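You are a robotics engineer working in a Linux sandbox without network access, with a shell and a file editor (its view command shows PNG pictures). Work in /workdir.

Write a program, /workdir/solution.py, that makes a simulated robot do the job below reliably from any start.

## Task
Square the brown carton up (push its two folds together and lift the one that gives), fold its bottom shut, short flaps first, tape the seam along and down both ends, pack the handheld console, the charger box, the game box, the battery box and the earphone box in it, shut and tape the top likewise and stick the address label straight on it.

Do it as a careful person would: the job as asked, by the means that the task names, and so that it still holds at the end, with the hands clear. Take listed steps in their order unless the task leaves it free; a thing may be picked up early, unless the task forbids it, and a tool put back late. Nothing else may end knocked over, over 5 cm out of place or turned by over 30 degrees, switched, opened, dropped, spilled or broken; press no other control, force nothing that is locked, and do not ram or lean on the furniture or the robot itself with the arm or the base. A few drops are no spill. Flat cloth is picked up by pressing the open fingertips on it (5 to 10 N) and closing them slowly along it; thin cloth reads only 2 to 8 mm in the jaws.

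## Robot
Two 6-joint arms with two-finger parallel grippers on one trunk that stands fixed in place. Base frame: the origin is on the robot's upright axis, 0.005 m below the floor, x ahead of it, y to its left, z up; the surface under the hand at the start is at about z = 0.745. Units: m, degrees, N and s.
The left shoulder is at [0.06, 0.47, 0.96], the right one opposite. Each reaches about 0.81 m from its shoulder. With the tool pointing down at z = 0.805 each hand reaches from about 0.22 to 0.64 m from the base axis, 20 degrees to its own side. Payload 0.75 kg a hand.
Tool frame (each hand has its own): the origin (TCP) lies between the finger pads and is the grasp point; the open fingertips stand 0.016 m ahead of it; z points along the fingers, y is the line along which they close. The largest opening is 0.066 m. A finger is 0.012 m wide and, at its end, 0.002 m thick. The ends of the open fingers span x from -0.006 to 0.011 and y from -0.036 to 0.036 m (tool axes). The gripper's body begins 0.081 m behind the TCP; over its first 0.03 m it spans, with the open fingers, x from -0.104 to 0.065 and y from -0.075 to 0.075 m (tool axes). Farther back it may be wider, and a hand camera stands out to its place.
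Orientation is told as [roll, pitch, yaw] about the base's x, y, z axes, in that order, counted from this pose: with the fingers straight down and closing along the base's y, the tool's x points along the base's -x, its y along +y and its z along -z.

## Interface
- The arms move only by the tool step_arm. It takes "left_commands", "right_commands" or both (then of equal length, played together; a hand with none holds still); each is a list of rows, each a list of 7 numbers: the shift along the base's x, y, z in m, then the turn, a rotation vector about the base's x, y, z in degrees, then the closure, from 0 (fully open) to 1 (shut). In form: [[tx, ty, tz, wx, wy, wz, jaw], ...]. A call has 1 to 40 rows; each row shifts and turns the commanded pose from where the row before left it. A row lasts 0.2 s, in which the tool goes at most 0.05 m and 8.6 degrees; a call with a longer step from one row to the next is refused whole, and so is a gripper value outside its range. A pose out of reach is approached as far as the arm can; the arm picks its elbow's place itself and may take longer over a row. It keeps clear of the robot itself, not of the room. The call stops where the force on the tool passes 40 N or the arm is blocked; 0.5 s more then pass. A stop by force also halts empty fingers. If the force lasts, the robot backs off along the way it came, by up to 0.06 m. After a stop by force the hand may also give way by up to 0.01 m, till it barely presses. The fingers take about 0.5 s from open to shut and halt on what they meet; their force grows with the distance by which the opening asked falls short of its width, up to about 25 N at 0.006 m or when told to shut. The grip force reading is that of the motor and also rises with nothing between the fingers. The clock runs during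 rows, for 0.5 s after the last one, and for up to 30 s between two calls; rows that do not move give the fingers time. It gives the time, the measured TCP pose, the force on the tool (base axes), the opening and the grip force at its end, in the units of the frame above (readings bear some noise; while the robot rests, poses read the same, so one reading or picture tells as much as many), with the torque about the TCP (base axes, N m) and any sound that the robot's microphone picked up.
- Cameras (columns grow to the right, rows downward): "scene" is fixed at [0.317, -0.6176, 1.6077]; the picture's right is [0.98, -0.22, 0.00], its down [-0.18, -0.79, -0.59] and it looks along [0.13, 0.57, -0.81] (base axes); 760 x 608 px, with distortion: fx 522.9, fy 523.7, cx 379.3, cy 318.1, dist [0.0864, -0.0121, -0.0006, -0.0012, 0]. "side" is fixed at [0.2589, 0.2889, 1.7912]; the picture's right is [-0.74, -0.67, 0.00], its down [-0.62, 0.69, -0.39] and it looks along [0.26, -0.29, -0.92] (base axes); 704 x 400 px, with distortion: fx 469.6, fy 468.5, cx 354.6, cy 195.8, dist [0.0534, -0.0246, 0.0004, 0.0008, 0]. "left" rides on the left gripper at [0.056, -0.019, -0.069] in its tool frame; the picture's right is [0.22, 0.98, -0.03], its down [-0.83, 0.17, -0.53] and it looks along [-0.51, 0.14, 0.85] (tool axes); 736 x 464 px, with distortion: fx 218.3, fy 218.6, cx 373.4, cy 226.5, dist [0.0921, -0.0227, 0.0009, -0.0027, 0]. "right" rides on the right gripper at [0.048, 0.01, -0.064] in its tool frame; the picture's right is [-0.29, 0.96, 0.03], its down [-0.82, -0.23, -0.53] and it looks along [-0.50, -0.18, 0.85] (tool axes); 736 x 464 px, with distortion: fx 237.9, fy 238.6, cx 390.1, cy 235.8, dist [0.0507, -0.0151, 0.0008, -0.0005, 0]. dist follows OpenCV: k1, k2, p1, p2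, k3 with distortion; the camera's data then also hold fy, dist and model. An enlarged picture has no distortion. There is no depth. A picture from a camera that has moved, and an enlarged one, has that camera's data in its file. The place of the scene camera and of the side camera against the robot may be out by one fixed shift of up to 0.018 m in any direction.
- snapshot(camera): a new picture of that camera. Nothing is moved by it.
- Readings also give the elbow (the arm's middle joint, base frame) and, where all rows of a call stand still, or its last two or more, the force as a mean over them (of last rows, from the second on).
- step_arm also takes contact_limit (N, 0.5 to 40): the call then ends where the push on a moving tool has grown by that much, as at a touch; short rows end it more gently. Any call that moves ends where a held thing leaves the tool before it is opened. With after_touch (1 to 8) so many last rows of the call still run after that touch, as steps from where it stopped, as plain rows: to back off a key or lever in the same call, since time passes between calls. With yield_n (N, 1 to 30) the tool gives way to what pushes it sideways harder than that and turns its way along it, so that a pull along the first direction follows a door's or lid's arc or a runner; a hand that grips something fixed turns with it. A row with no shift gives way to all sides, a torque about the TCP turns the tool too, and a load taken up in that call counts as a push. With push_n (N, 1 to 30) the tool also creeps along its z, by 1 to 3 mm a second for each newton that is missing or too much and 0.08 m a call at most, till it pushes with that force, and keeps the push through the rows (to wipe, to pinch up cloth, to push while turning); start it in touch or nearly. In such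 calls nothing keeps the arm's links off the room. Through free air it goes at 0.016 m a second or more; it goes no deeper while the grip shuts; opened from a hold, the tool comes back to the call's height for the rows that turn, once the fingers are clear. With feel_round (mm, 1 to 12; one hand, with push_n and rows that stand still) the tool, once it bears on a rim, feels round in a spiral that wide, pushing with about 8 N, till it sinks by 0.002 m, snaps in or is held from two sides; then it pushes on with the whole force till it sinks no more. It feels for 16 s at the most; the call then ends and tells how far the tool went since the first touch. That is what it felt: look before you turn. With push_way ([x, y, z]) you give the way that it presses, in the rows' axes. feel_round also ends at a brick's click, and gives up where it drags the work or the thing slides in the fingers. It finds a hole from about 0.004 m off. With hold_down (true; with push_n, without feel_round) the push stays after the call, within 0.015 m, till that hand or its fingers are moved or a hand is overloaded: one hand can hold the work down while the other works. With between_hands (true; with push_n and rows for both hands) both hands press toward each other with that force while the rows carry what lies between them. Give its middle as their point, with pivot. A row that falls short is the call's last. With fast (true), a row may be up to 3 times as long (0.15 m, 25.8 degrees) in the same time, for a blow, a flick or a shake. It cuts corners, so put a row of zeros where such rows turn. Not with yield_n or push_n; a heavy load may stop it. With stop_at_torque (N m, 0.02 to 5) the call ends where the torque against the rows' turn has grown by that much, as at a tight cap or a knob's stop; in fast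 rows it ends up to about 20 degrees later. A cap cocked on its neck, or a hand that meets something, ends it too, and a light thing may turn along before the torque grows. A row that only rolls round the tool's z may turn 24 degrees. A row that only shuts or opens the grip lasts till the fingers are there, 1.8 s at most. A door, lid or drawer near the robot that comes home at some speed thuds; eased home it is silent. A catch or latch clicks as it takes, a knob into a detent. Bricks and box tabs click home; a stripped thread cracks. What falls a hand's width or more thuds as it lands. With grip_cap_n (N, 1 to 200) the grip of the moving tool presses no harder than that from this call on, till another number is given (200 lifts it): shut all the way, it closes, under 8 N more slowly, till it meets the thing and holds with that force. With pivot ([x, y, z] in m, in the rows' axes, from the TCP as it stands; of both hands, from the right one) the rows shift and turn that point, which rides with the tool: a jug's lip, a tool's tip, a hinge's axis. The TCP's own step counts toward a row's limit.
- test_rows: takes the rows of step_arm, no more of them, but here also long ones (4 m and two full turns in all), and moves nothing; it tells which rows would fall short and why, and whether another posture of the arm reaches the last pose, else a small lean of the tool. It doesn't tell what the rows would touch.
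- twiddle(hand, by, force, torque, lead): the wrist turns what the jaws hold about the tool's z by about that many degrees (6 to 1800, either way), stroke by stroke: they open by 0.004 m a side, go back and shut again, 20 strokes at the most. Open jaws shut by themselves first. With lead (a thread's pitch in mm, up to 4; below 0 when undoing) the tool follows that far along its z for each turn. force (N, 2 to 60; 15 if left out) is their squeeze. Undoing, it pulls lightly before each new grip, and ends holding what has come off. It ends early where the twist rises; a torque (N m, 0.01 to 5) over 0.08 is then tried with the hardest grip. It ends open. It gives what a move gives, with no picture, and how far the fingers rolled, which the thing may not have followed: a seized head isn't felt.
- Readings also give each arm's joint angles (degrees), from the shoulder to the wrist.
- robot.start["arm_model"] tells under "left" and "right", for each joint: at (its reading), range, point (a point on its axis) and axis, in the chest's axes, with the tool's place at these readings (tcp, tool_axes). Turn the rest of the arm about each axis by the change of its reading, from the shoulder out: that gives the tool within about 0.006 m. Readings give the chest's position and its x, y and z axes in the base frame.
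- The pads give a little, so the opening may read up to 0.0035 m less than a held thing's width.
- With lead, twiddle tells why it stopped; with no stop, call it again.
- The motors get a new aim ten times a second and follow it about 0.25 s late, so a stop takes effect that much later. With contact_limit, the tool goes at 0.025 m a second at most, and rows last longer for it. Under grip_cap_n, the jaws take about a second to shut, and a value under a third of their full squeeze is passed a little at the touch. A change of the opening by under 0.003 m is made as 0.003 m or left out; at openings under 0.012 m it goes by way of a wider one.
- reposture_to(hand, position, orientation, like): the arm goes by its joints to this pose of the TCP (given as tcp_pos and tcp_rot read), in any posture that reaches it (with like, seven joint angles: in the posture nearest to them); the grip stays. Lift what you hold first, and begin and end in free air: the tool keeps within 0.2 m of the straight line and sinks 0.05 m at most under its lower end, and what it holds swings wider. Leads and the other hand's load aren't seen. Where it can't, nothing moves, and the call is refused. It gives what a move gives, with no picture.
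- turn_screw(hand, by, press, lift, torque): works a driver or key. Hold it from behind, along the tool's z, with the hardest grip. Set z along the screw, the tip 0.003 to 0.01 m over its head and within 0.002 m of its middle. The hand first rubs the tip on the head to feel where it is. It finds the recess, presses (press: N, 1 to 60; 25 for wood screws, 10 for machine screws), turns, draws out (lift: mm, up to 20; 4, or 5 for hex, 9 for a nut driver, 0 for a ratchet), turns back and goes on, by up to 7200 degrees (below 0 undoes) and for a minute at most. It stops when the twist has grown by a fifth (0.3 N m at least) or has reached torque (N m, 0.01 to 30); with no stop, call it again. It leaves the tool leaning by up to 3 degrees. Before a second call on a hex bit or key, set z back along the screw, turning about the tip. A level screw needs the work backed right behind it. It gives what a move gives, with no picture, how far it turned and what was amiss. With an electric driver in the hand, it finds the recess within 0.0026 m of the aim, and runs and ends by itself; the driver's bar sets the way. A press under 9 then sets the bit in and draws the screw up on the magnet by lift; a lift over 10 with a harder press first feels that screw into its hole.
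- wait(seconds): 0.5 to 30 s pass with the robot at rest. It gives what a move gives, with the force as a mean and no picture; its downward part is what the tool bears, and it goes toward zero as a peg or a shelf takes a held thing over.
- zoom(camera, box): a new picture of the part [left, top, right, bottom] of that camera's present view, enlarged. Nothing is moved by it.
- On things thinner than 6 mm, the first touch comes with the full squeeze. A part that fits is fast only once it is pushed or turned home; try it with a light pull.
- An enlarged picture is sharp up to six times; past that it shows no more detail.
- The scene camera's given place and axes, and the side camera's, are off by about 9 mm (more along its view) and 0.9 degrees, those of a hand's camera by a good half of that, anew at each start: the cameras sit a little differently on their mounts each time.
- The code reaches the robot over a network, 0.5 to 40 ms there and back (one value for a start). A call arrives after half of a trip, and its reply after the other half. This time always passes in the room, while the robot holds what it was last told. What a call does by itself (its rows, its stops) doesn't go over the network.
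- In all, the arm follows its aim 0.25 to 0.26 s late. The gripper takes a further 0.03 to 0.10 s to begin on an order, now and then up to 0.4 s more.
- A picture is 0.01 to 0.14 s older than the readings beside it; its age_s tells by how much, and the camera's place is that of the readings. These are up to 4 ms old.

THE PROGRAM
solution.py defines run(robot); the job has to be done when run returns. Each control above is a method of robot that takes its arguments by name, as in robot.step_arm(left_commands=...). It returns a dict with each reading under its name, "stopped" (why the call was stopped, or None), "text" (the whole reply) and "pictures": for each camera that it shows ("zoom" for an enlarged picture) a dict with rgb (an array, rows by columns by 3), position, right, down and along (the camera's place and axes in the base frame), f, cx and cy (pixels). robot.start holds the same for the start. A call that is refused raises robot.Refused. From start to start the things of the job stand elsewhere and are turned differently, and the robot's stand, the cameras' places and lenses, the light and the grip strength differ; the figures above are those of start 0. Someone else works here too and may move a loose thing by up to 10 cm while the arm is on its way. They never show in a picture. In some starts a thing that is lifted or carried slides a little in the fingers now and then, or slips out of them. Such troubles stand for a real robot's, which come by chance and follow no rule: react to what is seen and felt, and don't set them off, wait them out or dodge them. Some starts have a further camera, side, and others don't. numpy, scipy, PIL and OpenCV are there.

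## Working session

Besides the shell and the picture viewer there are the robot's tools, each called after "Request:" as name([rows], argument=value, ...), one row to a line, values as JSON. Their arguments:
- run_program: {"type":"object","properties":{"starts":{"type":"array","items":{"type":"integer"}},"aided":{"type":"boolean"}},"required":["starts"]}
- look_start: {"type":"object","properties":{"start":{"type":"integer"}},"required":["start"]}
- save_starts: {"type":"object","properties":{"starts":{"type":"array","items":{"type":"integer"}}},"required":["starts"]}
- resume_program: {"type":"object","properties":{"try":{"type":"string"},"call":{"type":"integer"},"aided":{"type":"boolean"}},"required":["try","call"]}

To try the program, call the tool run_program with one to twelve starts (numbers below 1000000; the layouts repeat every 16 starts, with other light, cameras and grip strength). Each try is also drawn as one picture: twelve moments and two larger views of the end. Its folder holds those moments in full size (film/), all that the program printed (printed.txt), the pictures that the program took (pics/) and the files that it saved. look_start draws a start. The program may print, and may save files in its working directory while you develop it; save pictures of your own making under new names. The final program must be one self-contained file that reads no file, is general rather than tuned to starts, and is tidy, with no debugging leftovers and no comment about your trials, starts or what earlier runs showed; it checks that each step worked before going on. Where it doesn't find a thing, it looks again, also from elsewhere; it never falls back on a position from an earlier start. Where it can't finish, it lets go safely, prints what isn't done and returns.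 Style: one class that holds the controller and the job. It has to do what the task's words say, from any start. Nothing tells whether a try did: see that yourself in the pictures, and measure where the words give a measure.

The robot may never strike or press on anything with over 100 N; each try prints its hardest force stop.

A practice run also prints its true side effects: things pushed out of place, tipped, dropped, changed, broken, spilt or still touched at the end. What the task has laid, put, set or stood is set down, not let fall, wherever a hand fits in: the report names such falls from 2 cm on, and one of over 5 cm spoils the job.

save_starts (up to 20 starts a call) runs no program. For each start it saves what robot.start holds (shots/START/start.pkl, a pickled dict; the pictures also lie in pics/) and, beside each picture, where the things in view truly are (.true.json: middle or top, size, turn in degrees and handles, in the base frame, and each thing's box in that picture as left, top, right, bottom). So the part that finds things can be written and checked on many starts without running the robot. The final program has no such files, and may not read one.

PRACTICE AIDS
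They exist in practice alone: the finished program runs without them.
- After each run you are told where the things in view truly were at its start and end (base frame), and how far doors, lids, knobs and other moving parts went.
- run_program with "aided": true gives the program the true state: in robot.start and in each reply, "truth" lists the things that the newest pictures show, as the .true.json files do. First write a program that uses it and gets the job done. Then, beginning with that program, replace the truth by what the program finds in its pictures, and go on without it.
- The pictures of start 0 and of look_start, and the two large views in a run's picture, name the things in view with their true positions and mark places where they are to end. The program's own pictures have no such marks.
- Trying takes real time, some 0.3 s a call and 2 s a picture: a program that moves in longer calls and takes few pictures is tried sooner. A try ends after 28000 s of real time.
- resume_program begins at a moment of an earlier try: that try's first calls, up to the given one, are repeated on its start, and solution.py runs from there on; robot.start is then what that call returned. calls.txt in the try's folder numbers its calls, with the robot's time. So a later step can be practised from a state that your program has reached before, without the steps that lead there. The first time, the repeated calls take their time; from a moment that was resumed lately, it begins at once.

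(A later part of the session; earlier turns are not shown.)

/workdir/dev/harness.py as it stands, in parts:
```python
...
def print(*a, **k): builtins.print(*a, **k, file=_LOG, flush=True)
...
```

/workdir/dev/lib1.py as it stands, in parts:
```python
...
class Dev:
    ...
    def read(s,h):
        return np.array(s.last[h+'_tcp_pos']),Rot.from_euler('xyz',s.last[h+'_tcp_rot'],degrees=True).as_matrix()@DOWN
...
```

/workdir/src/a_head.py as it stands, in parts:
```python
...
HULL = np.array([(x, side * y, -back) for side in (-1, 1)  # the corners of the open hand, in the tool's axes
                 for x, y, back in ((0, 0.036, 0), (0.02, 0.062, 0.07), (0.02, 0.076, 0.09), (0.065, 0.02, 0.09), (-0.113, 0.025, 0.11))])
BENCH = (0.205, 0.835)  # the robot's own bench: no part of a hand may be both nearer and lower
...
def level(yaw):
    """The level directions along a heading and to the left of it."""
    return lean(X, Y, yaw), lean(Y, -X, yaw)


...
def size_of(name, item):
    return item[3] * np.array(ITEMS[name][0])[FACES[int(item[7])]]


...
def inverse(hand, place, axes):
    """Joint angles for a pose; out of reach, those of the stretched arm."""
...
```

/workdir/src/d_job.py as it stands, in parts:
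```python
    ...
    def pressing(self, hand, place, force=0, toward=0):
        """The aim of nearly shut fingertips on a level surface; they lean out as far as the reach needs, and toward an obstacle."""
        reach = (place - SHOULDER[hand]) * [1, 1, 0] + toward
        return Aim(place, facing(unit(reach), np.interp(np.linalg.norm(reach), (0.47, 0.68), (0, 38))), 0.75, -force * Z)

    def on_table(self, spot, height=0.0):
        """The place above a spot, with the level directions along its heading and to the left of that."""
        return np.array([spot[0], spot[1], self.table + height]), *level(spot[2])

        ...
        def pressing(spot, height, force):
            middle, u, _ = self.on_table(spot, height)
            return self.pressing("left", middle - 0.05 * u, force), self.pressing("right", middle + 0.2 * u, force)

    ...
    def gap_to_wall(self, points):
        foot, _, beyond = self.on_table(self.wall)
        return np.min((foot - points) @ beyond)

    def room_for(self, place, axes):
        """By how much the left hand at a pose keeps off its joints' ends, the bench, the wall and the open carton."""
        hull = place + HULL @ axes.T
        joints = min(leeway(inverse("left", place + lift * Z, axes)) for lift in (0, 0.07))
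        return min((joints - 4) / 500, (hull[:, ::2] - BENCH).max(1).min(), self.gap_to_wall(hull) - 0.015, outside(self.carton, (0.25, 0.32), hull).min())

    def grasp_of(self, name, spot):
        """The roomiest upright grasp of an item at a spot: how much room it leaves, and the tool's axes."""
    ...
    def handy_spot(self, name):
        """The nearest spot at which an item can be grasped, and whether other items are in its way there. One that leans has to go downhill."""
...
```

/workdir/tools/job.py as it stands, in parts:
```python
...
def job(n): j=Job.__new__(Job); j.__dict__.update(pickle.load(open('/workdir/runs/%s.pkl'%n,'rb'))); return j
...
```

```bash
cd /workdir && sed -n 488,590p src/d_job.py; cat tools/job.py tools/res.sh
```

```text
    # ------------------------------------------------------------------ label

    def at_label(self, spot, height, pitch, back=0.0, jaw=None):
        """The aim at which the right hand, from the right, pinches the near corner of a label that lies level at a spot."""
        middle, a, b = self.on_table(spot, height)
        return Aim(middle - 0.049 * a - 0.023 * b - back * lean(b, -Z, 10), tool(lean(lean(b, a, -16), -Z, pitch), Z), jaw)

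    def label_spot(self):
        return self.carton[:3] - 0.029 * level(self.carton[2])[1]

    def fetch_label(self):
        """Peels the label off its feeder and holds it over its place."""
        self.see_label()
        pitch = np.interp(self.label[0], (0.28, 0.37), (44, 30))
        self.fly(right=[self.at_label(self.label, height, pitch, 0.04, 0) for height in (0.18, 0.12)])
        self.see_label(glance=True)
        self.fly(right=[self.at_label(self.label, height, pitch, 0.04, 0.65) for height in (0.12, 0.083)], speed=0.1)
        self.move(right=self.at_label(self.label, 0.083, pitch), speed=0.04)
        self.grip("right", 1)
        self.move(right=self.at_label(self.label, 0.14, pitch), speed=0.025)
        self.move(right=self.at_label(self.label, 0.26, 30))
        self.fly(right=[self.at_label((0.5, -0.28, -10), 0.26, 25), *[self.at_label(self.label_spot(), height, 6) for height in (0.24, 0.18)]], speed=0.12)

    def see_label_at(self, height, droop):
        """How far (x, y, heading) from its place the label is, which hangs or lies at about that height; None if it is not there."""
        spot = self.label_spot()
        at = self.on_table(spot, height)[0]
        for views, _ in self.looks(at, 0.12, {"left": at + [-0.05, 0.19, 0.17]}):
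            found, score = fit(views, label_shape, [*spot, at[2], droop, 0], (0.032, 0.032, 24, 0.006, droop, droop / 2))
            if score > 0.3:
                return found[:3] - spot
        return None

    def stick_label(self):
        """Lays the label along the seam, holds it with the left hand while the right lets go, and presses it down all over."""
        def see():
            self.label_miss = self.see_label_at(0.18, 22)

        self.bring_to((0.445, 0.01, -67))
        self.achieve(self.fetch_label, see, lambda: self.label_miss is not None, "the label does not come off its feeder")
        swing = np.array([0, 0.002, 2.7])  # as the drooping label flattens out
        spot, (middle, e, _) = self.label_spot() - self.label_miss - swing, self.on_table(self.label_spot(), self.rim + 0.005)
        self.fly(Aim(middle + 0.04 * e + 0.11 * Z, facing(e, 30), 0.3), self.at_label(spot, 0.17, 6))
        self.move(right=self.at_label(spot, 0.12, 6), speed=0.03)
        self.move([Aim(middle + 0.04 * e), Aim(push=-6 * Z)], speed=0.05)
        self.grip("right", 0.85)
        self.move(right=self.at_label(spot, 0.122, 6, 0.04), speed=0.02)
        self.fly(right=[self.at_label(spot, 0.14, 20, 0.06), self.at_label(spot + [0, -0.15, 0], 0.22, 45, 0.06)])
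        for jaw, first in ((0.2, 0.048), (0.7, -0.048)):
            for along in np.linspace(first, -first, 7):
                self.move([self.shifted("left", 0.012 * Z), Aim(middle + along * e + 0.012 * Z, jaw=jaw), Aim(middle + along * e), Aim(push=-8 * Z)], speed=0.06)
        self.move(self.shifted("left", 0.06 * Z))
        self.see_carton(0, 0)
        miss = self.see_label_at(self.rim + 0.003, 0)
        if miss is None or abs(miss[2]) > 6:
            raise RuntimeError("the label does not lie straight on the carton")

    # ------------------------------------------------------------------ the whole job

    def steps(self):
        """The names of the job's steps, each with what does it."""
        def until(*arguments):
            return partial(self.achieve, *arguments)

        def shutting(end):
            yield f"fold the {end}'s short flaps", until(self.fold_short_flaps, partial(self.see_carton, short=90), lambda: min(self.carton[4:6]) > 70, "a short flap stays up")
            yield f"turn the {end}'s seam toward the gun", lambda: self.bring_to(self.aslant())
            yield f"fold the {end}'s long flaps", until(self.fold_long_flaps, partial(self.see_carton, long=110), lambda: min(self.carton[6:]) > 25, "a long flap stays up")
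            yield f"tape the {end}", until(self.tape, self.see_tape, lambda: self.taped[self.rim], "the tape has gaps", 5)

        yield "survey the room", self.survey
        yield "find the things", self.find_things
        yield "open the carton", until(self.open_sleeve, self.see_sleeve, lambda: self.sleeve[3] > 20, "the carton stays flat")
        yield "square it up", until(self.square_sleeve, self.see_sleeve, lambda: self.sleeve[3] > 78, "the walls spring back")
        yield "stand it up", until(self.stand_up, self.see_rest, lambda: self.upright, "the carton does not stand")
        yield from shutting("bottom")
        yield "turn it over", until(lambda: self.lay_down() if self.upright else self.stand_up(), self.see_rest, lambda: self.upright and self.rim == LOW, "the carton does not turn", 6)
        yield "spread the top flaps", until(self.splay_long_flaps, partial(self.see_carton, long=70), lambda: max(self.carton[6:]) < -45, "a long flap stays up")
        yield "find the items", self.see_items
        yield "pack them", until(self.pack_next, self.see_packing, lambda: len(self.packed) == len(ITEMS), "an item does not go in", 18)
        yield from shutting("top")
        yield "stick the label on", self.stick_label
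        yield "put the gun back", lambda: self.bring_gun_to(self.gun_home)

    def run(self):
        names, steps = zip(*self.steps())
        for done, step in enumerate(steps):
            try:
                step()
            except (RuntimeError, self.robot.Refused) as failure:
                print(f"Stopped because {failure}. Not done: {', '.join(names[done:])}.")
                self.withdraw()
                return
        print("The carton is packed, taped and labelled.")
"""exec: job('RUN/stage') gives an offline Job"""
import pickle
exec(''.join(open('/workdir/src/%s.py'%n).read() for n in 'a_head a2_sight b_core c_see d_job'.split()))
np.set_printoptions(precision=3,suppress=True,linewidth=220)
def job(n): j=Job.__new__(Job); j.__dict__.update(pickle.load(open('/workdir/runs/%s.pkl'%n,'rb'))); return j
box=lambda x,y,z:[[a,b,-c] for a in np.linspace(*x,3) for b in np.linspace(*y,9) for c in z]
BODY=np.array(box((-.02,.02),(-.076,.076),(.095,.115))+box((.045,.065),(-.02,.02),(.09,.11))+box((-.113,-.06),(-.025,.025),(.11,.155))+box((-.03,.03),(-.03,.03),(.15,.2,.25)))
def gap(P,Q):
    o,a,b=Q[:,0],Q[:,1]-Q[:,0],Q[:,3]-Q[:,0]; D=P[:,None]-o; c=lambda v:np.clip((D*v).sum(-1)/np.maximum((v*v).sum(-1),1e-9),0,1)[...,None]*v
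    return np.linalg.norm(D-c(a)-c(b),axis=-1).min()
#!/bin/bash
# res.sh RUN STAGE [LAST] : build for resuming; prints call number
cd /workdir; L=None; [ -n "$3" ] && L="'$3'"; tools/build.sh "s=Aided(robot,'$1/$2'); s.chunk=${CHUNK:-0}; ${PRE:-pass}; drive(s,chain(s),'$2',$L,[n for n,_ in chain(s)])"; grep "== $2 " runs/$1/log.txt
```

```bash
cd /workdir && ls runs/105_start76/*.pkl; grep -n "meet the robot's body" runs/*/log.txt | grep -v MISHAP | sed 's/,approached as far as the arm can//' | awk -F: '{print $1}' | sort | uniq -c; cat > tmp/q1.py <<'E'
exec(open('tools/job.py').read())
j=job('105_start76/pack')
print(j.items, j.wall, j.table, j.carton)
name='battery box'
for n in j.items: print(n, j.grasp_of(n,j.items[n])[0], j.handy_spot(n))
item=j.items[name]; spot=j.handy_spot(name)[0]
start,end=(j.on_table(at, foot + size_of(name, item)[2] + 0.002)[0] for at, foot in ((item, item[4]), (spot, min(item[4], 0.01))))
for far in (0,.2,.4,.6):
  for way in (0,45,-45,90,-90):
    aim=j.pressing('left',start,8,far*level(way)[0])
    hull=aim.place-0.012*Z+HULL@aim.axes.T
    q=inverse('left',*aim[:2])
    print(far,way,q.round(),'bench %.3f wall %.3f'%((hull[:, ::2] - BENCH).max(1).min(), j.gap_to_wall(hull)-0.015), [round(j.room_for(*j.pressing('left',at-0.012*Z,8,far*level(way)[0])[:2]),3) for at in (start,end)], aim.axes[:,2],aim.axes[:,0])
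E
python3 tmp/q1.py
```

```text
runs/105_start76/flip.pkl
runs/105_start76/items.pkl
runs/105_start76/long1.pkl
runs/105_start76/look_001_table.pkl
runs/105_start76/look_002_table.pkl
runs/105_start76/look_003_table.pkl
runs/105_start76/look_004_table.pkl
runs/105_start76/look_005_table.pkl
runs/105_start76/look_006_table.pkl
runs/105_start76/look_007_table.pkl
runs/105_start76/look_008_table.pkl
runs/105_start76/look_009_table.pkl
runs/105_start76/look_010_open.pkl
runs/105_start76/look_011_open.pkl
runs/105_start76/look_012_open.pkl
runs/105_start76/look_013_square.pkl
runs/105_start76/look_014_stand.pkl
runs/105_start76/look_015_short1.pkl
runs/105_start76/look_016_slide1.pkl
runs/105_start76/look_017_long1.pkl
runs/105_start76/look_018_tape1.pkl
runs/105_start76/look_019_tape1.pkl
runs/105_start76/look_020_tape1.pkl
runs/105_start76/look_021_tape1.pkl
runs/105_start76/look_022_tape1.pkl
runs/105_start76/look_023_tape1.pkl
runs/105_start76/look_024_flip.pkl
runs/105_start76/look_025_flip.pkl
runs/105_start76/look_026_flip.pkl
runs/105_start76/look_027_splay.pkl
runs/105_start76/look_028_items.pkl
runs/105_start76/look_029_items.pkl
runs/105_start76/look_030_items.pkl
runs/105_start76/look_031_pack.pkl
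runs/105_start76/look_032_pack.pkl
runs/105_start76/look_033_pack.pkl
runs/105_start76/look_034_pack.pkl
runs/105_start76/look_035_pack.pkl
runs/105_start76/look_036_pack.pkl
runs/105_start76/look_037_pack.pkl
runs/105_start76/look_038_pack.pkl
runs/105_start76/look_039_pack.pkl
runs/105_start76/look_040_pack.pkl
runs/105_start76/look_041_pack.pkl
runs/105_start76/look_042_pack.pkl
runs/105_start76/look_043_pack.pkl
runs/105_start76/look_044_pack.pkl
runs/105_start76/look_045_pack.pkl
runs/105_start76/look_046_pack.pkl
runs/105_start76/look_047_pack.pkl
runs/105_start76/look_048_pack.pkl
runs/105_start76/look_049_pack.pkl
runs/105_start76/look_050_pack.pkl
runs/105_start76/look_051_pack.pkl
runs/105_start76/look_052_pack.pkl
runs/105_start76/look_053_pack.pkl
runs/105_start76/look_054_pack.pkl
runs/105_start76/look_055_pack.pkl
runs/105_start76/look_056_pack.pkl
runs/105_start76/look_057_pack.pkl
runs/105_start76/look_058_pack.pkl
runs/105_start76/look_059_pack.pkl
runs/105_start76/look_060_pack.pkl
runs/105_start76/look_061_pack.pkl
runs/105_start76/look_062_pack.pkl
runs/105_start76/look_063_pack.pkl
runs/105_start76/look_064_pack.pkl
runs/105_start76/look_065_pack.pkl
runs/105_start76/look_066_pack.pkl
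runs/105_start76/look_067_pack.pkl
runs/105_start76/look_068_pack.pkl
runs/105_start76/look_069_pack.pkl
runs/105_start76/look_070_pack.pkl
runs/105_start76/look_071_pack.pkl
runs/105_start76/look_072_pack.pkl
runs/105_start76/look_073_pack.pkl
runs/105_start76/look_074_pack.pkl
runs/105_start76/look_075_pack.pkl
runs/105_start76/look_076_pack.pkl
runs/105_start76/look_077_pack.pkl
runs/105_start76/look_078_pack.pkl
runs/105_start76/look_079_pack.pkl
runs/105_start76/look_080_pack.pkl
runs/105_start76/look_081_pack.pkl
runs/105_start76/look_082_pack.pkl
runs/105_start76/look_083_pack.pkl
runs/105_start76/look_084_pack.pkl
runs/105_start76/look_085_pack.pkl
runs/105_start76/look_086_pack.pkl
runs/105_start76/look_087_pack.pkl
runs/105_start76/look_088_pack.pkl
runs/105_start76/look_089_pack.pkl
runs/105_start76/look_090_pack.pkl
runs/105_start76/look_091_pack.pkl
runs/105_start76/look_092_pack.pkl
runs/105_start76/look_093_pack.pkl
runs/105_start76/look_094_pack.pkl
runs/105_start76/look_095_pack.pkl
runs/105_start76/look_096_pack.pkl
runs/105_start76/look_097_pack.pkl
runs/105_start76/look_098_pack.pkl
runs/105_start76/look_099_pack.pkl
runs/105_start76/look_100_pack.pkl
runs/105_start76/look_101_pack.pkl
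runs/105_start76/look_102_pack.pkl
runs/105_start76/look_103_pack.pkl
runs/105_start76/look_104_pack.pkl
runs/105_start76/look_105_pack.pkl
runs/105_start76/look_106_pack.pkl
runs/105_start76/look_107_pack.pkl
runs/105_start76/look_108_pack.pkl
runs/105_start76/look_109_pack.pkl
runs/105_start76/look_110_pack.pkl
runs/105_start76/look_111_pack.pkl
runs/105_start76/look_112_pack.pkl
runs/105_start76/look_113_pack.pkl
runs/105_start76/look_114_pack.pkl
runs/105_start76/look_115_pack.pkl
runs/105_start76/look_116_pack.pkl
runs/105_start76/look_117_pack.pkl
runs/105_start76/look_118_pack.pkl
runs/105_start76/look_119_pack.pkl
runs/105_start76/look_120_pack.pkl
runs/105_start76/look_121_pack.pkl
runs/105_start76/look_122_pack.pkl
runs/105_start76/look_123_pack.pkl
runs/105_start76/open.pkl
runs/105_start76/pack.pkl
runs/105_start76/short1.pkl
runs/105_start76/shots.pkl
runs/105_start76/slide1.pkl
runs/105_start76/splay.pkl
runs/105_start76/square.pkl
runs/105_start76/stand.pkl
runs/105_start76/survey.pkl
runs/105_start76/table.pkl
runs/105_start76/tape1.pkl
      2 runs/044_start9/log.txt
      2 runs/046_start9/log.txt
      2 runs/072_start12/log.txt
      2 runs/072_start5/log.txt
      2 runs/081_start3/log.txt
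      1 runs/082_start3/log.txt
      1 runs/102_start49/log.txt
      5 runs/102_start51/log.txt
      5 runs/102_start53/log.txt
      1 runs/102_start55/log.txt
     16 runs/104_start60/log.txt
     14 runs/105_start76/log.txt
{'handheld console': array([  0.451,   0.552, -89.953,   0.991,  -0.001,   0.   ,   0.   ,   0.   ]), 'charger box': array([ 0.358,  0.589, 50.031,  0.962,  0.008,  0.   ,  0.   ,  0.   ]), 'game box': array([  0.35 ,   0.486, -18.676,   0.964,   0.011,   0.   ,   0.   ,   0.   ]), 'battery box': array([ 0.254,  0.607, 16.629,  0.972,  0.009,  0.   ,  0.   ,  0.   ]), 'earphone box': array([ 0.242,  0.486, 22.644,  0.976,  0.007,  0.   ,  0.   ,  0.   ])} [0.563 0.669 3.37  0.744] 0.7423164224797524 [  0.43    0.055 -92.297   0.416   1.519  -0.236 -65.021 -60.004]
handheld console 0.029147867217737284 (array([  0.451,   0.552, -89.953]), False)
charger box -0.015124421832845953 (array([ 0.365,  0.55 , 50.031]), False)
game box 0.025864071258614247 (array([  0.35 ,   0.486, -18.676]), False)
battery box -0.039857416453448126 (array([ 0.324,  0.486, 16.629]), True)
earphone box 0.009024705016316123 (array([ 0.242,  0.486, 22.644]), False)
0 0 [ 35.   6. 145.   0.  29.  -0.] bench -0.003 wall -0.052 [np.float64(-0.052), np.float64(0.029)] [ 0.  0. -1.] [-0.816 -0.577  0.   ]
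0 45 [ 35.   6. 145.   0.  29.  -0.] bench -0.003 wall -0.052 [np.float64(-0.052), np.float64(0.029)] [ 0.  0. -1.] [-0.816 -0.577  0.   ]
0 -45 [ 35.   6. 145.   0.  29.  -0.] bench -0.003 wall -0.052 [np.float64(-0.052), np.float64(0.029)] [ 0.  0. -1.] [-0.816 -0.577  0.   ]
0 90 [ 35.   6. 145.   0.  29.  -0.] bench -0.003 wall -0.052 [np.float64(-0.052), np.float64(0.029)] [ 0.  0. -1.] [-0.816 -0.577  0.   ]
0 -90 [ 35.   6. 145.   0.  29.  -0.] bench -0.003 wall -0.052 [np.float64(-0.052), np.float64(0.029)] [ 0.  0. -1.] [-0.816 -0.577  0.   ]
0.2 0 [ 35.   6. 145.   0.  29.  16.] bench 0.009 wall -0.039 [np.float64(-0.039), np.float64(0.029)] [ 0.  0. -1.] [-0.944 -0.329  0.   ]
0.2 45 [ 35.   6. 145.   0.  29.  -4.] bench -0.004 wall -0.059 [np.float64(-0.059), np.float64(0.029)] [ 0.  0. -1.] [-0.769 -0.639  0.   ]
0.2 -45 [ 35.   6. 145.   0.  29.  36.] bench 0.016 wall -0.049 [np.float64(-0.049), np.float64(0.029)] [ 0.  0. -1.] [-1.     0.013  0.   ]
0.2 90 [ 35.   6. 145.   0.  29. -25.] bench -0.004 wall -0.080 [np.float64(-0.08), np.float64(0.029)] [ 0.  0. -1.] [-0.498 -0.867  0.   ]
0.2 -90 [ 35.   6. 145.   0.  29.  53.] bench 0.011 wall -0.049 [np.float64(-0.049), np.float64(0.029)] [ 0.  0. -1.] [-0.951  0.309  0.   ]
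0.4 0 [  48.    3.  161. -110.   15.  143.] bench -0.020 wall -0.037 [np.float64(-0.037), np.float64(-0.021)] [ 0.415  0.096 -0.905] [-0.882 -0.203 -0.426]
0.4 45 [  30.    4.  166.  164.   20. -175.] bench -0.029 wall -0.018 [np.float64(-0.029), np.float64(0.011)] [ 0.374  0.329 -0.867] [-0.651 -0.573 -0.498]
0.4 -45 [ 39.   5. 147. -10.  25.  65.] bench 0.006 wall -0.052 [np.float64(-0.052), np.float64(0.006)] [ 0.086 -0.026 -0.996] [-0.952  0.291 -0.089]
0.4 90 [  23.    3.  155.   56.   16. -101.] bench -0.014 wall -0.048 [np.float64(-0.048), np.float64(0.023)] [ 0.106  0.295 -0.95 ] [-0.322 -0.893 -0.313]
0.4 -90 [ 35.   6. 145.   0.  29.  89.] bench -0.004 wall -0.037 [np.float64(-0.037), np.float64(0.029)] [ 0.  0. -1.] [-0.593  0.805  0.   ]
0.6 0 [  61.   11.  166. -126.   36.  177.] bench -0.043 wall -0.039 [np.float64(-0.043), np.float64(-0.021)] [ 0.607  0.105 -0.788] [-0.777 -0.134 -0.616]
0.6 45 [ 27.  11. 171. 165.  40. 179.] bench -0.043 wall -0.004 [np.float64(-0.043), np.float64(-0.012)] [ 0.456  0.414 -0.788] [-0.583 -0.53  -0.616]
0.6 -45 [ 69.  15. 151. -69.  41. 159.] bench -0.043 wall -0.072 [np.float64(-0.072), np.float64(-0.007)] [ 0.558 -0.26  -0.788] [-0.715  0.332 -0.616]
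0.6 90 [   3.   12.  160.   98.   36. -168.] bench -0.026 wall 0.001 [np.float64(-0.026), np.float64(0.022)] [ 0.156  0.595 -0.788] [-0.2   -0.762 -0.616]
0.6 -90 [ 40.   7. 144. -11.  31. 117.] bench -0.007 wall -0.048 [np.float64(-0.048), np.float64(0.023)] [ 0.039 -0.093 -0.995] [-0.384  0.918 -0.1  ]
```

```bash
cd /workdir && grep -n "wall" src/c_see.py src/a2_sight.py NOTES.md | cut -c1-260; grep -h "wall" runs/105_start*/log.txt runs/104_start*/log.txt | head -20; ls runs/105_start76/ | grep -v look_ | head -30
```

```text
src/c_see.py:157:        """Finds the label, the gun and the table's height, the items, the two boards, the wall on the left and the flat carton."""
src/c_see.py:168:        self.wall = fit(self.look(self.on_table(foot)[0], 0.27, ["left"]), partial(rigid_shape, (face[:, :2], face)), foot, (0.04, 0.16, 25, 0.002))[0]
src/a2_sight.py:98:    """The carton as it lies on one wall: x, y, heading, the angle of the side walls, and the table's height."""
src/a2_sight.py:103:    walls = placed(rows, swept(start - DEEP / 2 * Y, end - DEEP / 2 * Y, DEEP * Y), rows[:, 4])
src/a2_sight.py:106:    return np.hstack([edges_of(plates), edges_of(walls)[:, 8::2], slots, slots]), plates
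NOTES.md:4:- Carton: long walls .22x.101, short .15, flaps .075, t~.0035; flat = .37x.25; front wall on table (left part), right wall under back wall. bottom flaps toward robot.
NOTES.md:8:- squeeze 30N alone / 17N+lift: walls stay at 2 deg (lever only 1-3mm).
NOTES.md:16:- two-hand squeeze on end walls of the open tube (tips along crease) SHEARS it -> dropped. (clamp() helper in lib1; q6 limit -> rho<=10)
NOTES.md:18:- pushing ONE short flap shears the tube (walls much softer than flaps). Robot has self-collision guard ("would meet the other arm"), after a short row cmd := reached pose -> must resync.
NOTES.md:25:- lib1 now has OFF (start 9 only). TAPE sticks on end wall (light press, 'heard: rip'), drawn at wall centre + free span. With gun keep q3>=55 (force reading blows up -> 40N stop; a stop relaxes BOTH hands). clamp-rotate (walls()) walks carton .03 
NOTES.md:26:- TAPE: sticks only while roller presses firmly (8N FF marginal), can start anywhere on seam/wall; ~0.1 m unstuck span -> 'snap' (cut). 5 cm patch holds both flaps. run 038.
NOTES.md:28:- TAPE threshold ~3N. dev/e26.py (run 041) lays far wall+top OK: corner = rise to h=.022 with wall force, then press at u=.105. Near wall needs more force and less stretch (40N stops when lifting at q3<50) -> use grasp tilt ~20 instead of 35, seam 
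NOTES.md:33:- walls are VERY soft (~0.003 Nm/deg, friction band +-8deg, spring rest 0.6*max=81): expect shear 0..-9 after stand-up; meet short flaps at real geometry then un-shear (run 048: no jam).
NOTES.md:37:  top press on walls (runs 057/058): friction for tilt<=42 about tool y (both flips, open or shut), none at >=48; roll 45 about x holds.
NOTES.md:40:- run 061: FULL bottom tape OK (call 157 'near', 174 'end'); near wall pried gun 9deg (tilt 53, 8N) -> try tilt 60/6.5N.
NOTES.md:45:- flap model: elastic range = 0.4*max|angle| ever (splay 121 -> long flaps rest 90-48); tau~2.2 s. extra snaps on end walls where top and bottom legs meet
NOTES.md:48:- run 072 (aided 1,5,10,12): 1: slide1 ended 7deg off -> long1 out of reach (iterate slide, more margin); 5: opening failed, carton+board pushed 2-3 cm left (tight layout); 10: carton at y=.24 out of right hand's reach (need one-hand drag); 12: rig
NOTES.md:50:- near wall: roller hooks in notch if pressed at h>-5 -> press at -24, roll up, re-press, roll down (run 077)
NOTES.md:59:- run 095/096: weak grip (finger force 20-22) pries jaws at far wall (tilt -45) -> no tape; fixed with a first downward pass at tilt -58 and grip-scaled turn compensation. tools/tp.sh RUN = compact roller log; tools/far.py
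  wall [581, 636, 0, 743] boards [[453, -319, 89, 740], [483, 425, 70, 741]] table 740.7 740.0
  wall [620, 646, -4, 735] boards [[470, -317, -85, 735], [585, 508, 84, 734]] table 735.6 737.0
  wall [564, 659, 3, 739] boards [[479, -304, -88, 739], [623, 435, 57, 738]] table 739.9 743.0
  wall [638, 482, -18, 748] boards [[389, -379, 79, 744], [641, 353, 72, 744]] table 746.3 745.0
  wall [563, 669, 3, 744] boards [[454, -262, -71, 741], [346, 534, -86, 740]] table 741.6 744.0
  wall [639, 593, -15, 746] boards [[376, -319, 76, 746], [602, 368, -24, 746]] table 747.8 749.0
  wall [561, 721, 7, 737] boards [[521, -285, -83, 737], [416, 493, -84, 737]] table 738.8 738.0
  wall [583, 664, 4, 749] boards [[494, -298, -86, 752], [478, 448, 72, 748]] table 750.1 747.0
  wall [640, 615, -7, 732] boards [[408, -306, 88, 734], [590, 360, 59, 732]] table 734.4 735.0
  wall [590, 744, 7, 741] boards [[455, -262, -71, 741], [346, 534, -86, 740]] table 741.5 744.0
  wall [640, 591, -15, 746] boards [[375, -321, 76, 747], [602, 366, -24, 746]] table 747.6 749.0
  wall [611, 595, -4, 746] boards [[476, -335, -88, 743], [542, 365, 7, 742]] table 744.1 745.0
calls.txt
film
film.png
flip.pkl
items.pkl
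log.txt
long1.pkl
open.pkl
pack.pkl
pics
printed.txt
short1.pkl
shots.pkl
slide1.pkl
solution.py
splay.pkl
square.pkl
stand.pkl
survey.pkl
table.pkl
tape1.pkl
```

```bash
cd /workdir && cat src/c_see.py
```

```text
    def vantage(self, hand, eye, at):
        """The aim at which the hand's camera looks from one place at another."""
        _, picture, (place, axes) = self.first[hand]
        way = unit(at - eye)
        turned = tool(way, np.cross(Z, way)) @ tool(picture["along"] @ axes, Y).T
        return Aim(eye - turned @ ((picture["position"] - place) @ axes), turned, 0, 0)

    def survey(self):
        """Learns where the hands and the cameras truly are."""
        self.fly(*[Aim(np.array([0.33, 0.35 * SIDE[hand], 1.05]), DOWN) for hand in HANDS])
        shots = []
        for posture in SURVEY:
            self.fly(*[Aim(*forward(hand, MIRROR[hand] * posture)[:2]) for hand in HANDS])
            shots += [self.shoot(hand) for hand in HANDS]
        self.fly(*[Aim(np.array([0.25, 0.52 * SIDE[hand], 1.05]), DOWN) for hand in HANDS])
        for camera in self.fixed:
            shots.append(self.shoot(camera))
            shots += [self.shoot(camera, np.array(at), 0.2) for at in ((0.8, 0.04, 0.87), (0.5, 0.42, 0.75), (0.42, -0.32, 0.78), (0.45, 0.03, 0.75))]
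        agreeing = self.adjust(shots)
        for hand, other in (HANDS, HANDS[::-1]):
            if agreeing[hand] < 200:
                self.watch_fingers(hand, other)

    def watch_fingers(self, hand, other):
        """Finds the joints' offsets of a hand whose camera is dazzled, by where the other cameras see its fingers."""
        slopes, misses, noise, at = [], [], np.repeat([0.002, 0.03], 3), np.array([0.45, 0.04 * SIDE[hand], 0.88])
        for yaw, tilt in ((0, 70), (0, 35), (45, 25), (90, 35), (90, 70), (115, 55)):
            self.fly(**{hand: Aim(at, facing(level(yaw * SIDE[other])[0], tilt)), other: self.vantage(other, at + [-0.08, 0.24 * SIDE[other], 0.2], at - 0.05 * Z)})
            arm = self.pose(hand)
            found = fit(self.look(arm.place, 0.1, [other]), partial(loose_shape, fingers_body(), *arm[:2]), np.zeros(6), np.repeat([0.03, 8], 3))[0]
            slopes.append(np.radians(jacobian(arm).T))
            misses.append(np.r_[arm.axes @ found[:3], arm.axes @ np.radians(found[3:])])
        self.offset[hand] += least_squares(lambda by: np.r_[((slopes @ by - misses) / noise).ravel(), by / PLAY], np.zeros(6), loss="cauchy").x
        self.take_over(hand)
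        self.fly(**{hand: self.shifted(hand, 0.15 * (Z + SIDE[hand] * Y))})

    def eye_view(self, hand):
        return without_fingers(self.view(*self.shoot(hand)), self.pose(hand), self.width(hand))

    def look(self, at, half, hands):
        """Views of a place from some hands and from the fixed cameras."""
        return [self.eye_view(hand) for hand in hands] + [self.view(*self.shoot(camera, at, half)) for camera in self.fixed]

    def looks(self, at, half, eyes, glance=False):
        """Ever new sets of views of a place, each with how much more widely to search. A glance, from where the hands are, may come first."""
        if glance:
            yield self.look(at, half, eyes), 0
        for step, wider in ((0 * Z, 0), (0.08 * X, 0.04), (0.08 * Z, 0.12)):
            self.fly(**{hand: self.vantage(hand, eye + step, at) for hand, eye in eyes.items()})
            yield self.look(at, half + wider, eyes), wider

    def find(self, what, shape, guess, spread, sure, eyes, glance=False):
        """The parameters of a shape that fits fresh views with a sure score."""
        lines = shape(np.array([guess], float))[0].reshape(-1, 3)
        at = (lines.min(0) + lines.max(0)) / 2
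        for views, wider in self.looks(at, max(0.16, np.linalg.norm(lines - at, axis=1).max()), eyes, glance):
            found, score = fit(views, shape, guess, np.r_[spread[:3] + wider * np.array([1, 1, 200]), spread[3:]])
            if score > sure:
                return found
        raise RuntimeError(f"{what} is not to be seen")

    def see_sleeve(self, glance=False):
        self.sleeve = self.find("the carton", partial(sleeve_shape, rim=self.rim), [*self.sleeve, self.table], (0.12, 0.16, 35, 60, 0.003), 0.12, BOTH_EYES, glance)[:4]
        self.sleeve[3] = max(self.sleeve[3], 2)

    def see_carton(self, short=10, long=10):
        """Finds the standing carton, whose short and long flaps may be so many degrees from where they are expected."""
        shape = partial(carton_shape, table=self.table, rim=self.rim)
        self.carton = self.find("the carton", shape, self.carton, (0.11, 0.11, 25, 12, short, short, long, long), 0.14, BOTH_EYES)
        self.carton[4:] = np.clip(self.carton[4:], -90, 90)

    def see_rest(self):
        """Finds out whether the squared carton lies or stands, after a try to lay it down or to stand it up."""
        rim = LOW if self.taped[TALL] else TALL
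        height, flaps, doubt = (TALL, 90, 0.03) if self.upright else (rim, 0, -0.03)
        for views, wider in self.looks(self.on_table(ABREAST, 0.09)[0], 0.2, BOTH_EYES):
            reach = (0.12 + wider, 0.12 + wider, 35)
            sleeve, lying = fit(views, partial(sleeve_shape, rim=rim), [*self.sleeve, self.table], (*reach, 15, 0.003))
            carton, standing = fit(views, partial(carton_shape, table=self.table, rim=height), [*ABREAST, 0] + [flaps] * 4, (*reach, 15, 10, 10, 10, 10))
            if standing > max(lying + doubt, 0.14):
                self.carton, self.rim, self.upright = carton, height, True
                return
            if lying > 0.14:
                self.sleeve, self.rim, self.upright = sleeve[:4], rim, False
                return
        raise RuntimeError("the carton is not to be seen")

    def see_tape(self):
        """Looks whether tape lies all along the seam and down both ends."""
        self.see_carton(long=50)
        middle, e, across = self.on_table(self.carton, self.rim)
        self.fly(self.vantage("left", middle - 0.23 * e + 0.06 * across + 0.17 * Z, middle + 0.06 * e),
                 self.vantage("right", middle + 0.23 * e - 0.105 * across + 0.1 * Z, middle + 0.04 * e))
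        places = [(middle + along * e + 0.004 * Z, Z) for along in np.linspace(-0.103, 0.103, 15)]
        places += [(middle + (LONG / 2 + 0.002) * way - depth * Z, way) for way in (e, -e) for depth in (0.008, 0.023, 0.038)]
        contrasts = [tape_contrast(self.eye_view(hand), *map(np.array, zip(*places)), across) for hand in HANDS]
        self.taped[self.rim] = bool(np.nanmin(np.fmax(*contrasts)) > 0.2)

    def see_gun(self, glance=False):
        shape = partial(rigid_shape, gun_body())
        self.gun = self.find("the tape gun", shape, self.gun, (0.14, 0.14, 35, 0.012), 0.22, RIGHT_EYE, glance)

    def see_label(self, glance=False):
        shape = partial(rigid_shape, feeder_body())
        self.label = self.find("the label", shape, self.label, (0.14, 0.14, 35, 0.015), 0.3, RIGHT_EYE, glance)

    def fit_item(self, views, name, guess, spread, tilt=0):
        """An item near a guess, on the same face, and the fit's score, which counts for less on an unusual face or with a free tilt."""
        item, score = fit(views, partial(item_shape, name=name, table=self.table), guess, (*spread, tilt, tilt, 0))
        return item, score - (0.1 if tilt else 0.06 * bool(item[7]))

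    def in_carton(self, item):
        return self.upright and outside(self.carton, (LONG, SHORT), item) < 0

    def item_fits(self, views, name, spots, stowed):
        """Fits of an item: where it was stowed, flat at some spots or, failing that, as it may have fallen. Only the first view looks into the carton."""
        reach = 0.025 + ITEMS[name][0][0] / 8
        fits = [self.fit_item(views[:1], name, stowed[name], (0.025, 0.025, 25, 0.02, 0.005))] if name in stowed else []
        for face in range(len(FACES)):
            fits += [self.fit_item(views, name, (*spot, 0, 1, 0.005, 0, 0, face), (reach, reach, 90, 0.1, 0.006)) for spot in spots]
            if max(score for _, score in fits) > (0.42 if face + 1 < len(FACES) else 0.28):
                return fits
        views = views[:1] if self.in_carton(spots[0]) else views
        return fits + [self.fit_item(views, name, (*spots[0], yaw, 1, 0.02, 0, 0, face), (reach, reach, 30, 0.06, 0.02), 40)
                       for face in range(len(FACES)) for yaw in (-60, 0, 60)]

    def see_items(self, *views):
        """Finds the items not yet known to be packed, by their colours or where they were stowed, from more and more places."""
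        stowed = {name: item for name, item in self.items.items() if self.in_carton(item)}
        self.items, views, at = {}, list(views), np.array([0.5, 0.35, self.table + 0.025])
        for sweep, targets in enumerate(SWEEPS):
            for target in targets:
                self.fly(self.vantage("left", np.array([0.2 + 0.3 * target[0], 0.21 + 0.5 * target[1], 1.13]), np.r_[target, at[2]]))
                views.append(self.eye_view("left"))
            fixed = self.look(at + 0.05 * Y, 0.27 + 0.1 * sweep, [])
            for name, (_, hue, _) in ITEMS.items():
                if name not in (*self.packed, *self.items):
                    spots = patches(views + fixed, hue, at, (0.33, 0.4 + 0.04 * sweep), 3)
                    item, score = max(self.item_fits(views + fixed, name, spots, stowed), key=lambda found: found[1])
                    if score > 0.25:
                        (self.packed if self.in_carton(item) else self.items)[name] = item
            if len(self.items) + len(self.packed) == len(ITEMS):
                return
        self.packed.update({name: item for name, item in stowed.items() if name not in (*self.packed, *self.items)})
        if not self.items and len(self.packed) < len(ITEMS):
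            raise RuntimeError("an item is not to be seen")

    def see_packing(self):
        """Finds the carton, which items are in it, and where the others are."""
        self.see_carton()
        middle, e, _ = self.on_table(self.carton, 0.23)
        self.fly(Aim(middle - 0.05 * e, tool(lean(-Z, e, 14), -e), 0))
        self.see_items(self.eye_view("left"))

    def find_things(self):
        """Finds the label, the gun and the table's height, the items, the two boards, the wall on the left and the flat carton."""
        self.see_label()
        self.gun[3] = self.label[3] - 0.046
        self.see_gun()
        self.gun_home, self.table = self.gun[:3].copy(), (self.label[3] + self.gun[3]) / 2 - 0.06
        self.see_items()
        top = block((*np.divide(BOARD, -2), 0), (*np.divide(BOARD, 2), 0.008))[:1]
        shape = partial(rigid_shape, (edges_of(top[None])[0], top))
        self.boards = [self.find("a board", shape, [*np.mean([thing[:2] for thing in things], 0), 0, self.table], (0.09, 0.09, 90, 0.002), 0.2, eye, True)
                       for things, eye in (((self.gun, self.label), RIGHT_EYE), (self.items.values(), LEFT_EYE))]
        face, foot = swept(-0.3 * X[None], 0.3 * X, 0.3 * Z), [0.6, 0.64, 0, self.table]
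        self.wall = fit(self.look(self.on_table(foot)[0], 0.27, ["left"]), partial(rigid_shape, (face[:, :2], face)), foot, (0.04, 0.16, 25, 0.002))[0]
        self.see_sleeve()
```

```bash
cd /workdir && cat tools/looks.py | head -30; cat tmp/v2.py; python3 tmp/v2.py 3 0.6 105_start76/008:012 104_start60/008:012
```

```text
"""offline access to look_*.pkl"""
import pickle,glob,sys,time,os
from functools import partial
exec(open('/workdir/src/a_head.py').read()); exec(open('/workdir/src/a2_sight.py').read())
sys.path.insert(0,'/workdir/tools'); from mont import mont
np.set_printoptions(precision=3,suppress=True,linewidth=220); cv2.setNumThreads(1)
def r(v,k=1,n=0): return np.round(np.asarray(v,float)*k,n).astype(int if n==0 else float).tolist()
_h=open('/workdir/dev/harness.py').read(); exec('class Tr:\n'+_h[_h.index('    def true_sleeve'):_h.index('_fit = fit')]+'    def on_table(s,p): return [np.array([p[0],p[1],s.table])]')
def look(f):
    d=pickle.load(open(f,'rb')); d['views']=[View(*v[:-1],cv2.imdecode(v[-1],1)) for v in d['views']]; t=d['tr']=Tr(); t.__dict__.update(d['state']); t.T=d['truth']
    d['views']=[without_fingers(v,forward(v.camera,d['q'][v.camera]),d.get('width',{}).get(v.camera,.066)) if v.camera in HANDS else v for v in d['views']]
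    E=d['ever']; d['table']=t.table=d.get('table0') or (E['label feeder']['foot_top_z'][0]-.008 if 'label feeder' in E else E['address label']['centre'][2]-.083); d['name']=f.split('runs/')[1][:-4].replace('look_','').replace('_start','s'); return d
def drawn(views,lines,plates,half=.2,size=380):
    at=lines.mean((0,1)); out=[]
    for v in views:
        v=facing_view(v,at,half); k=size/len(v.rgb); im=cv2.resize(v.rgb[...,::-1],(size,size),interpolation=cv2.INTER_CUBIC)
        P=np.vstack([np.linspace(a,b,2+int(np.linalg.norm(b-a)/half*25)) for a,b in lines]); P=P[unhidden(v,plates,P)]
        for p in project(v,P): cv2.circle(im,tuple(int(((c+.5)*k-.5)*8) for c in p),5,(0,255,0),-1,cv2.LINE_AA,3)
        out.append(im)
    return out
exec(open('/workdir/tools/looks.py').read())
ims=[]
for f in sys.argv[3:]:
    f,k=f.split(':'); d=look(glob.glob('/workdir/runs/'+f.replace('/','/look_')+'*')[0]); ims+=[d['views'][int(i)].rgb[...,::-1] for i in k]
ims=[cv2.resize(i,None,fx=min(1,470/len(i)),fy=min(1,470/len(i))) for i in ims]
mont(ims,'/workdir/tmp/v.png',int(sys.argv[1]),float(sys.argv[2]))
```

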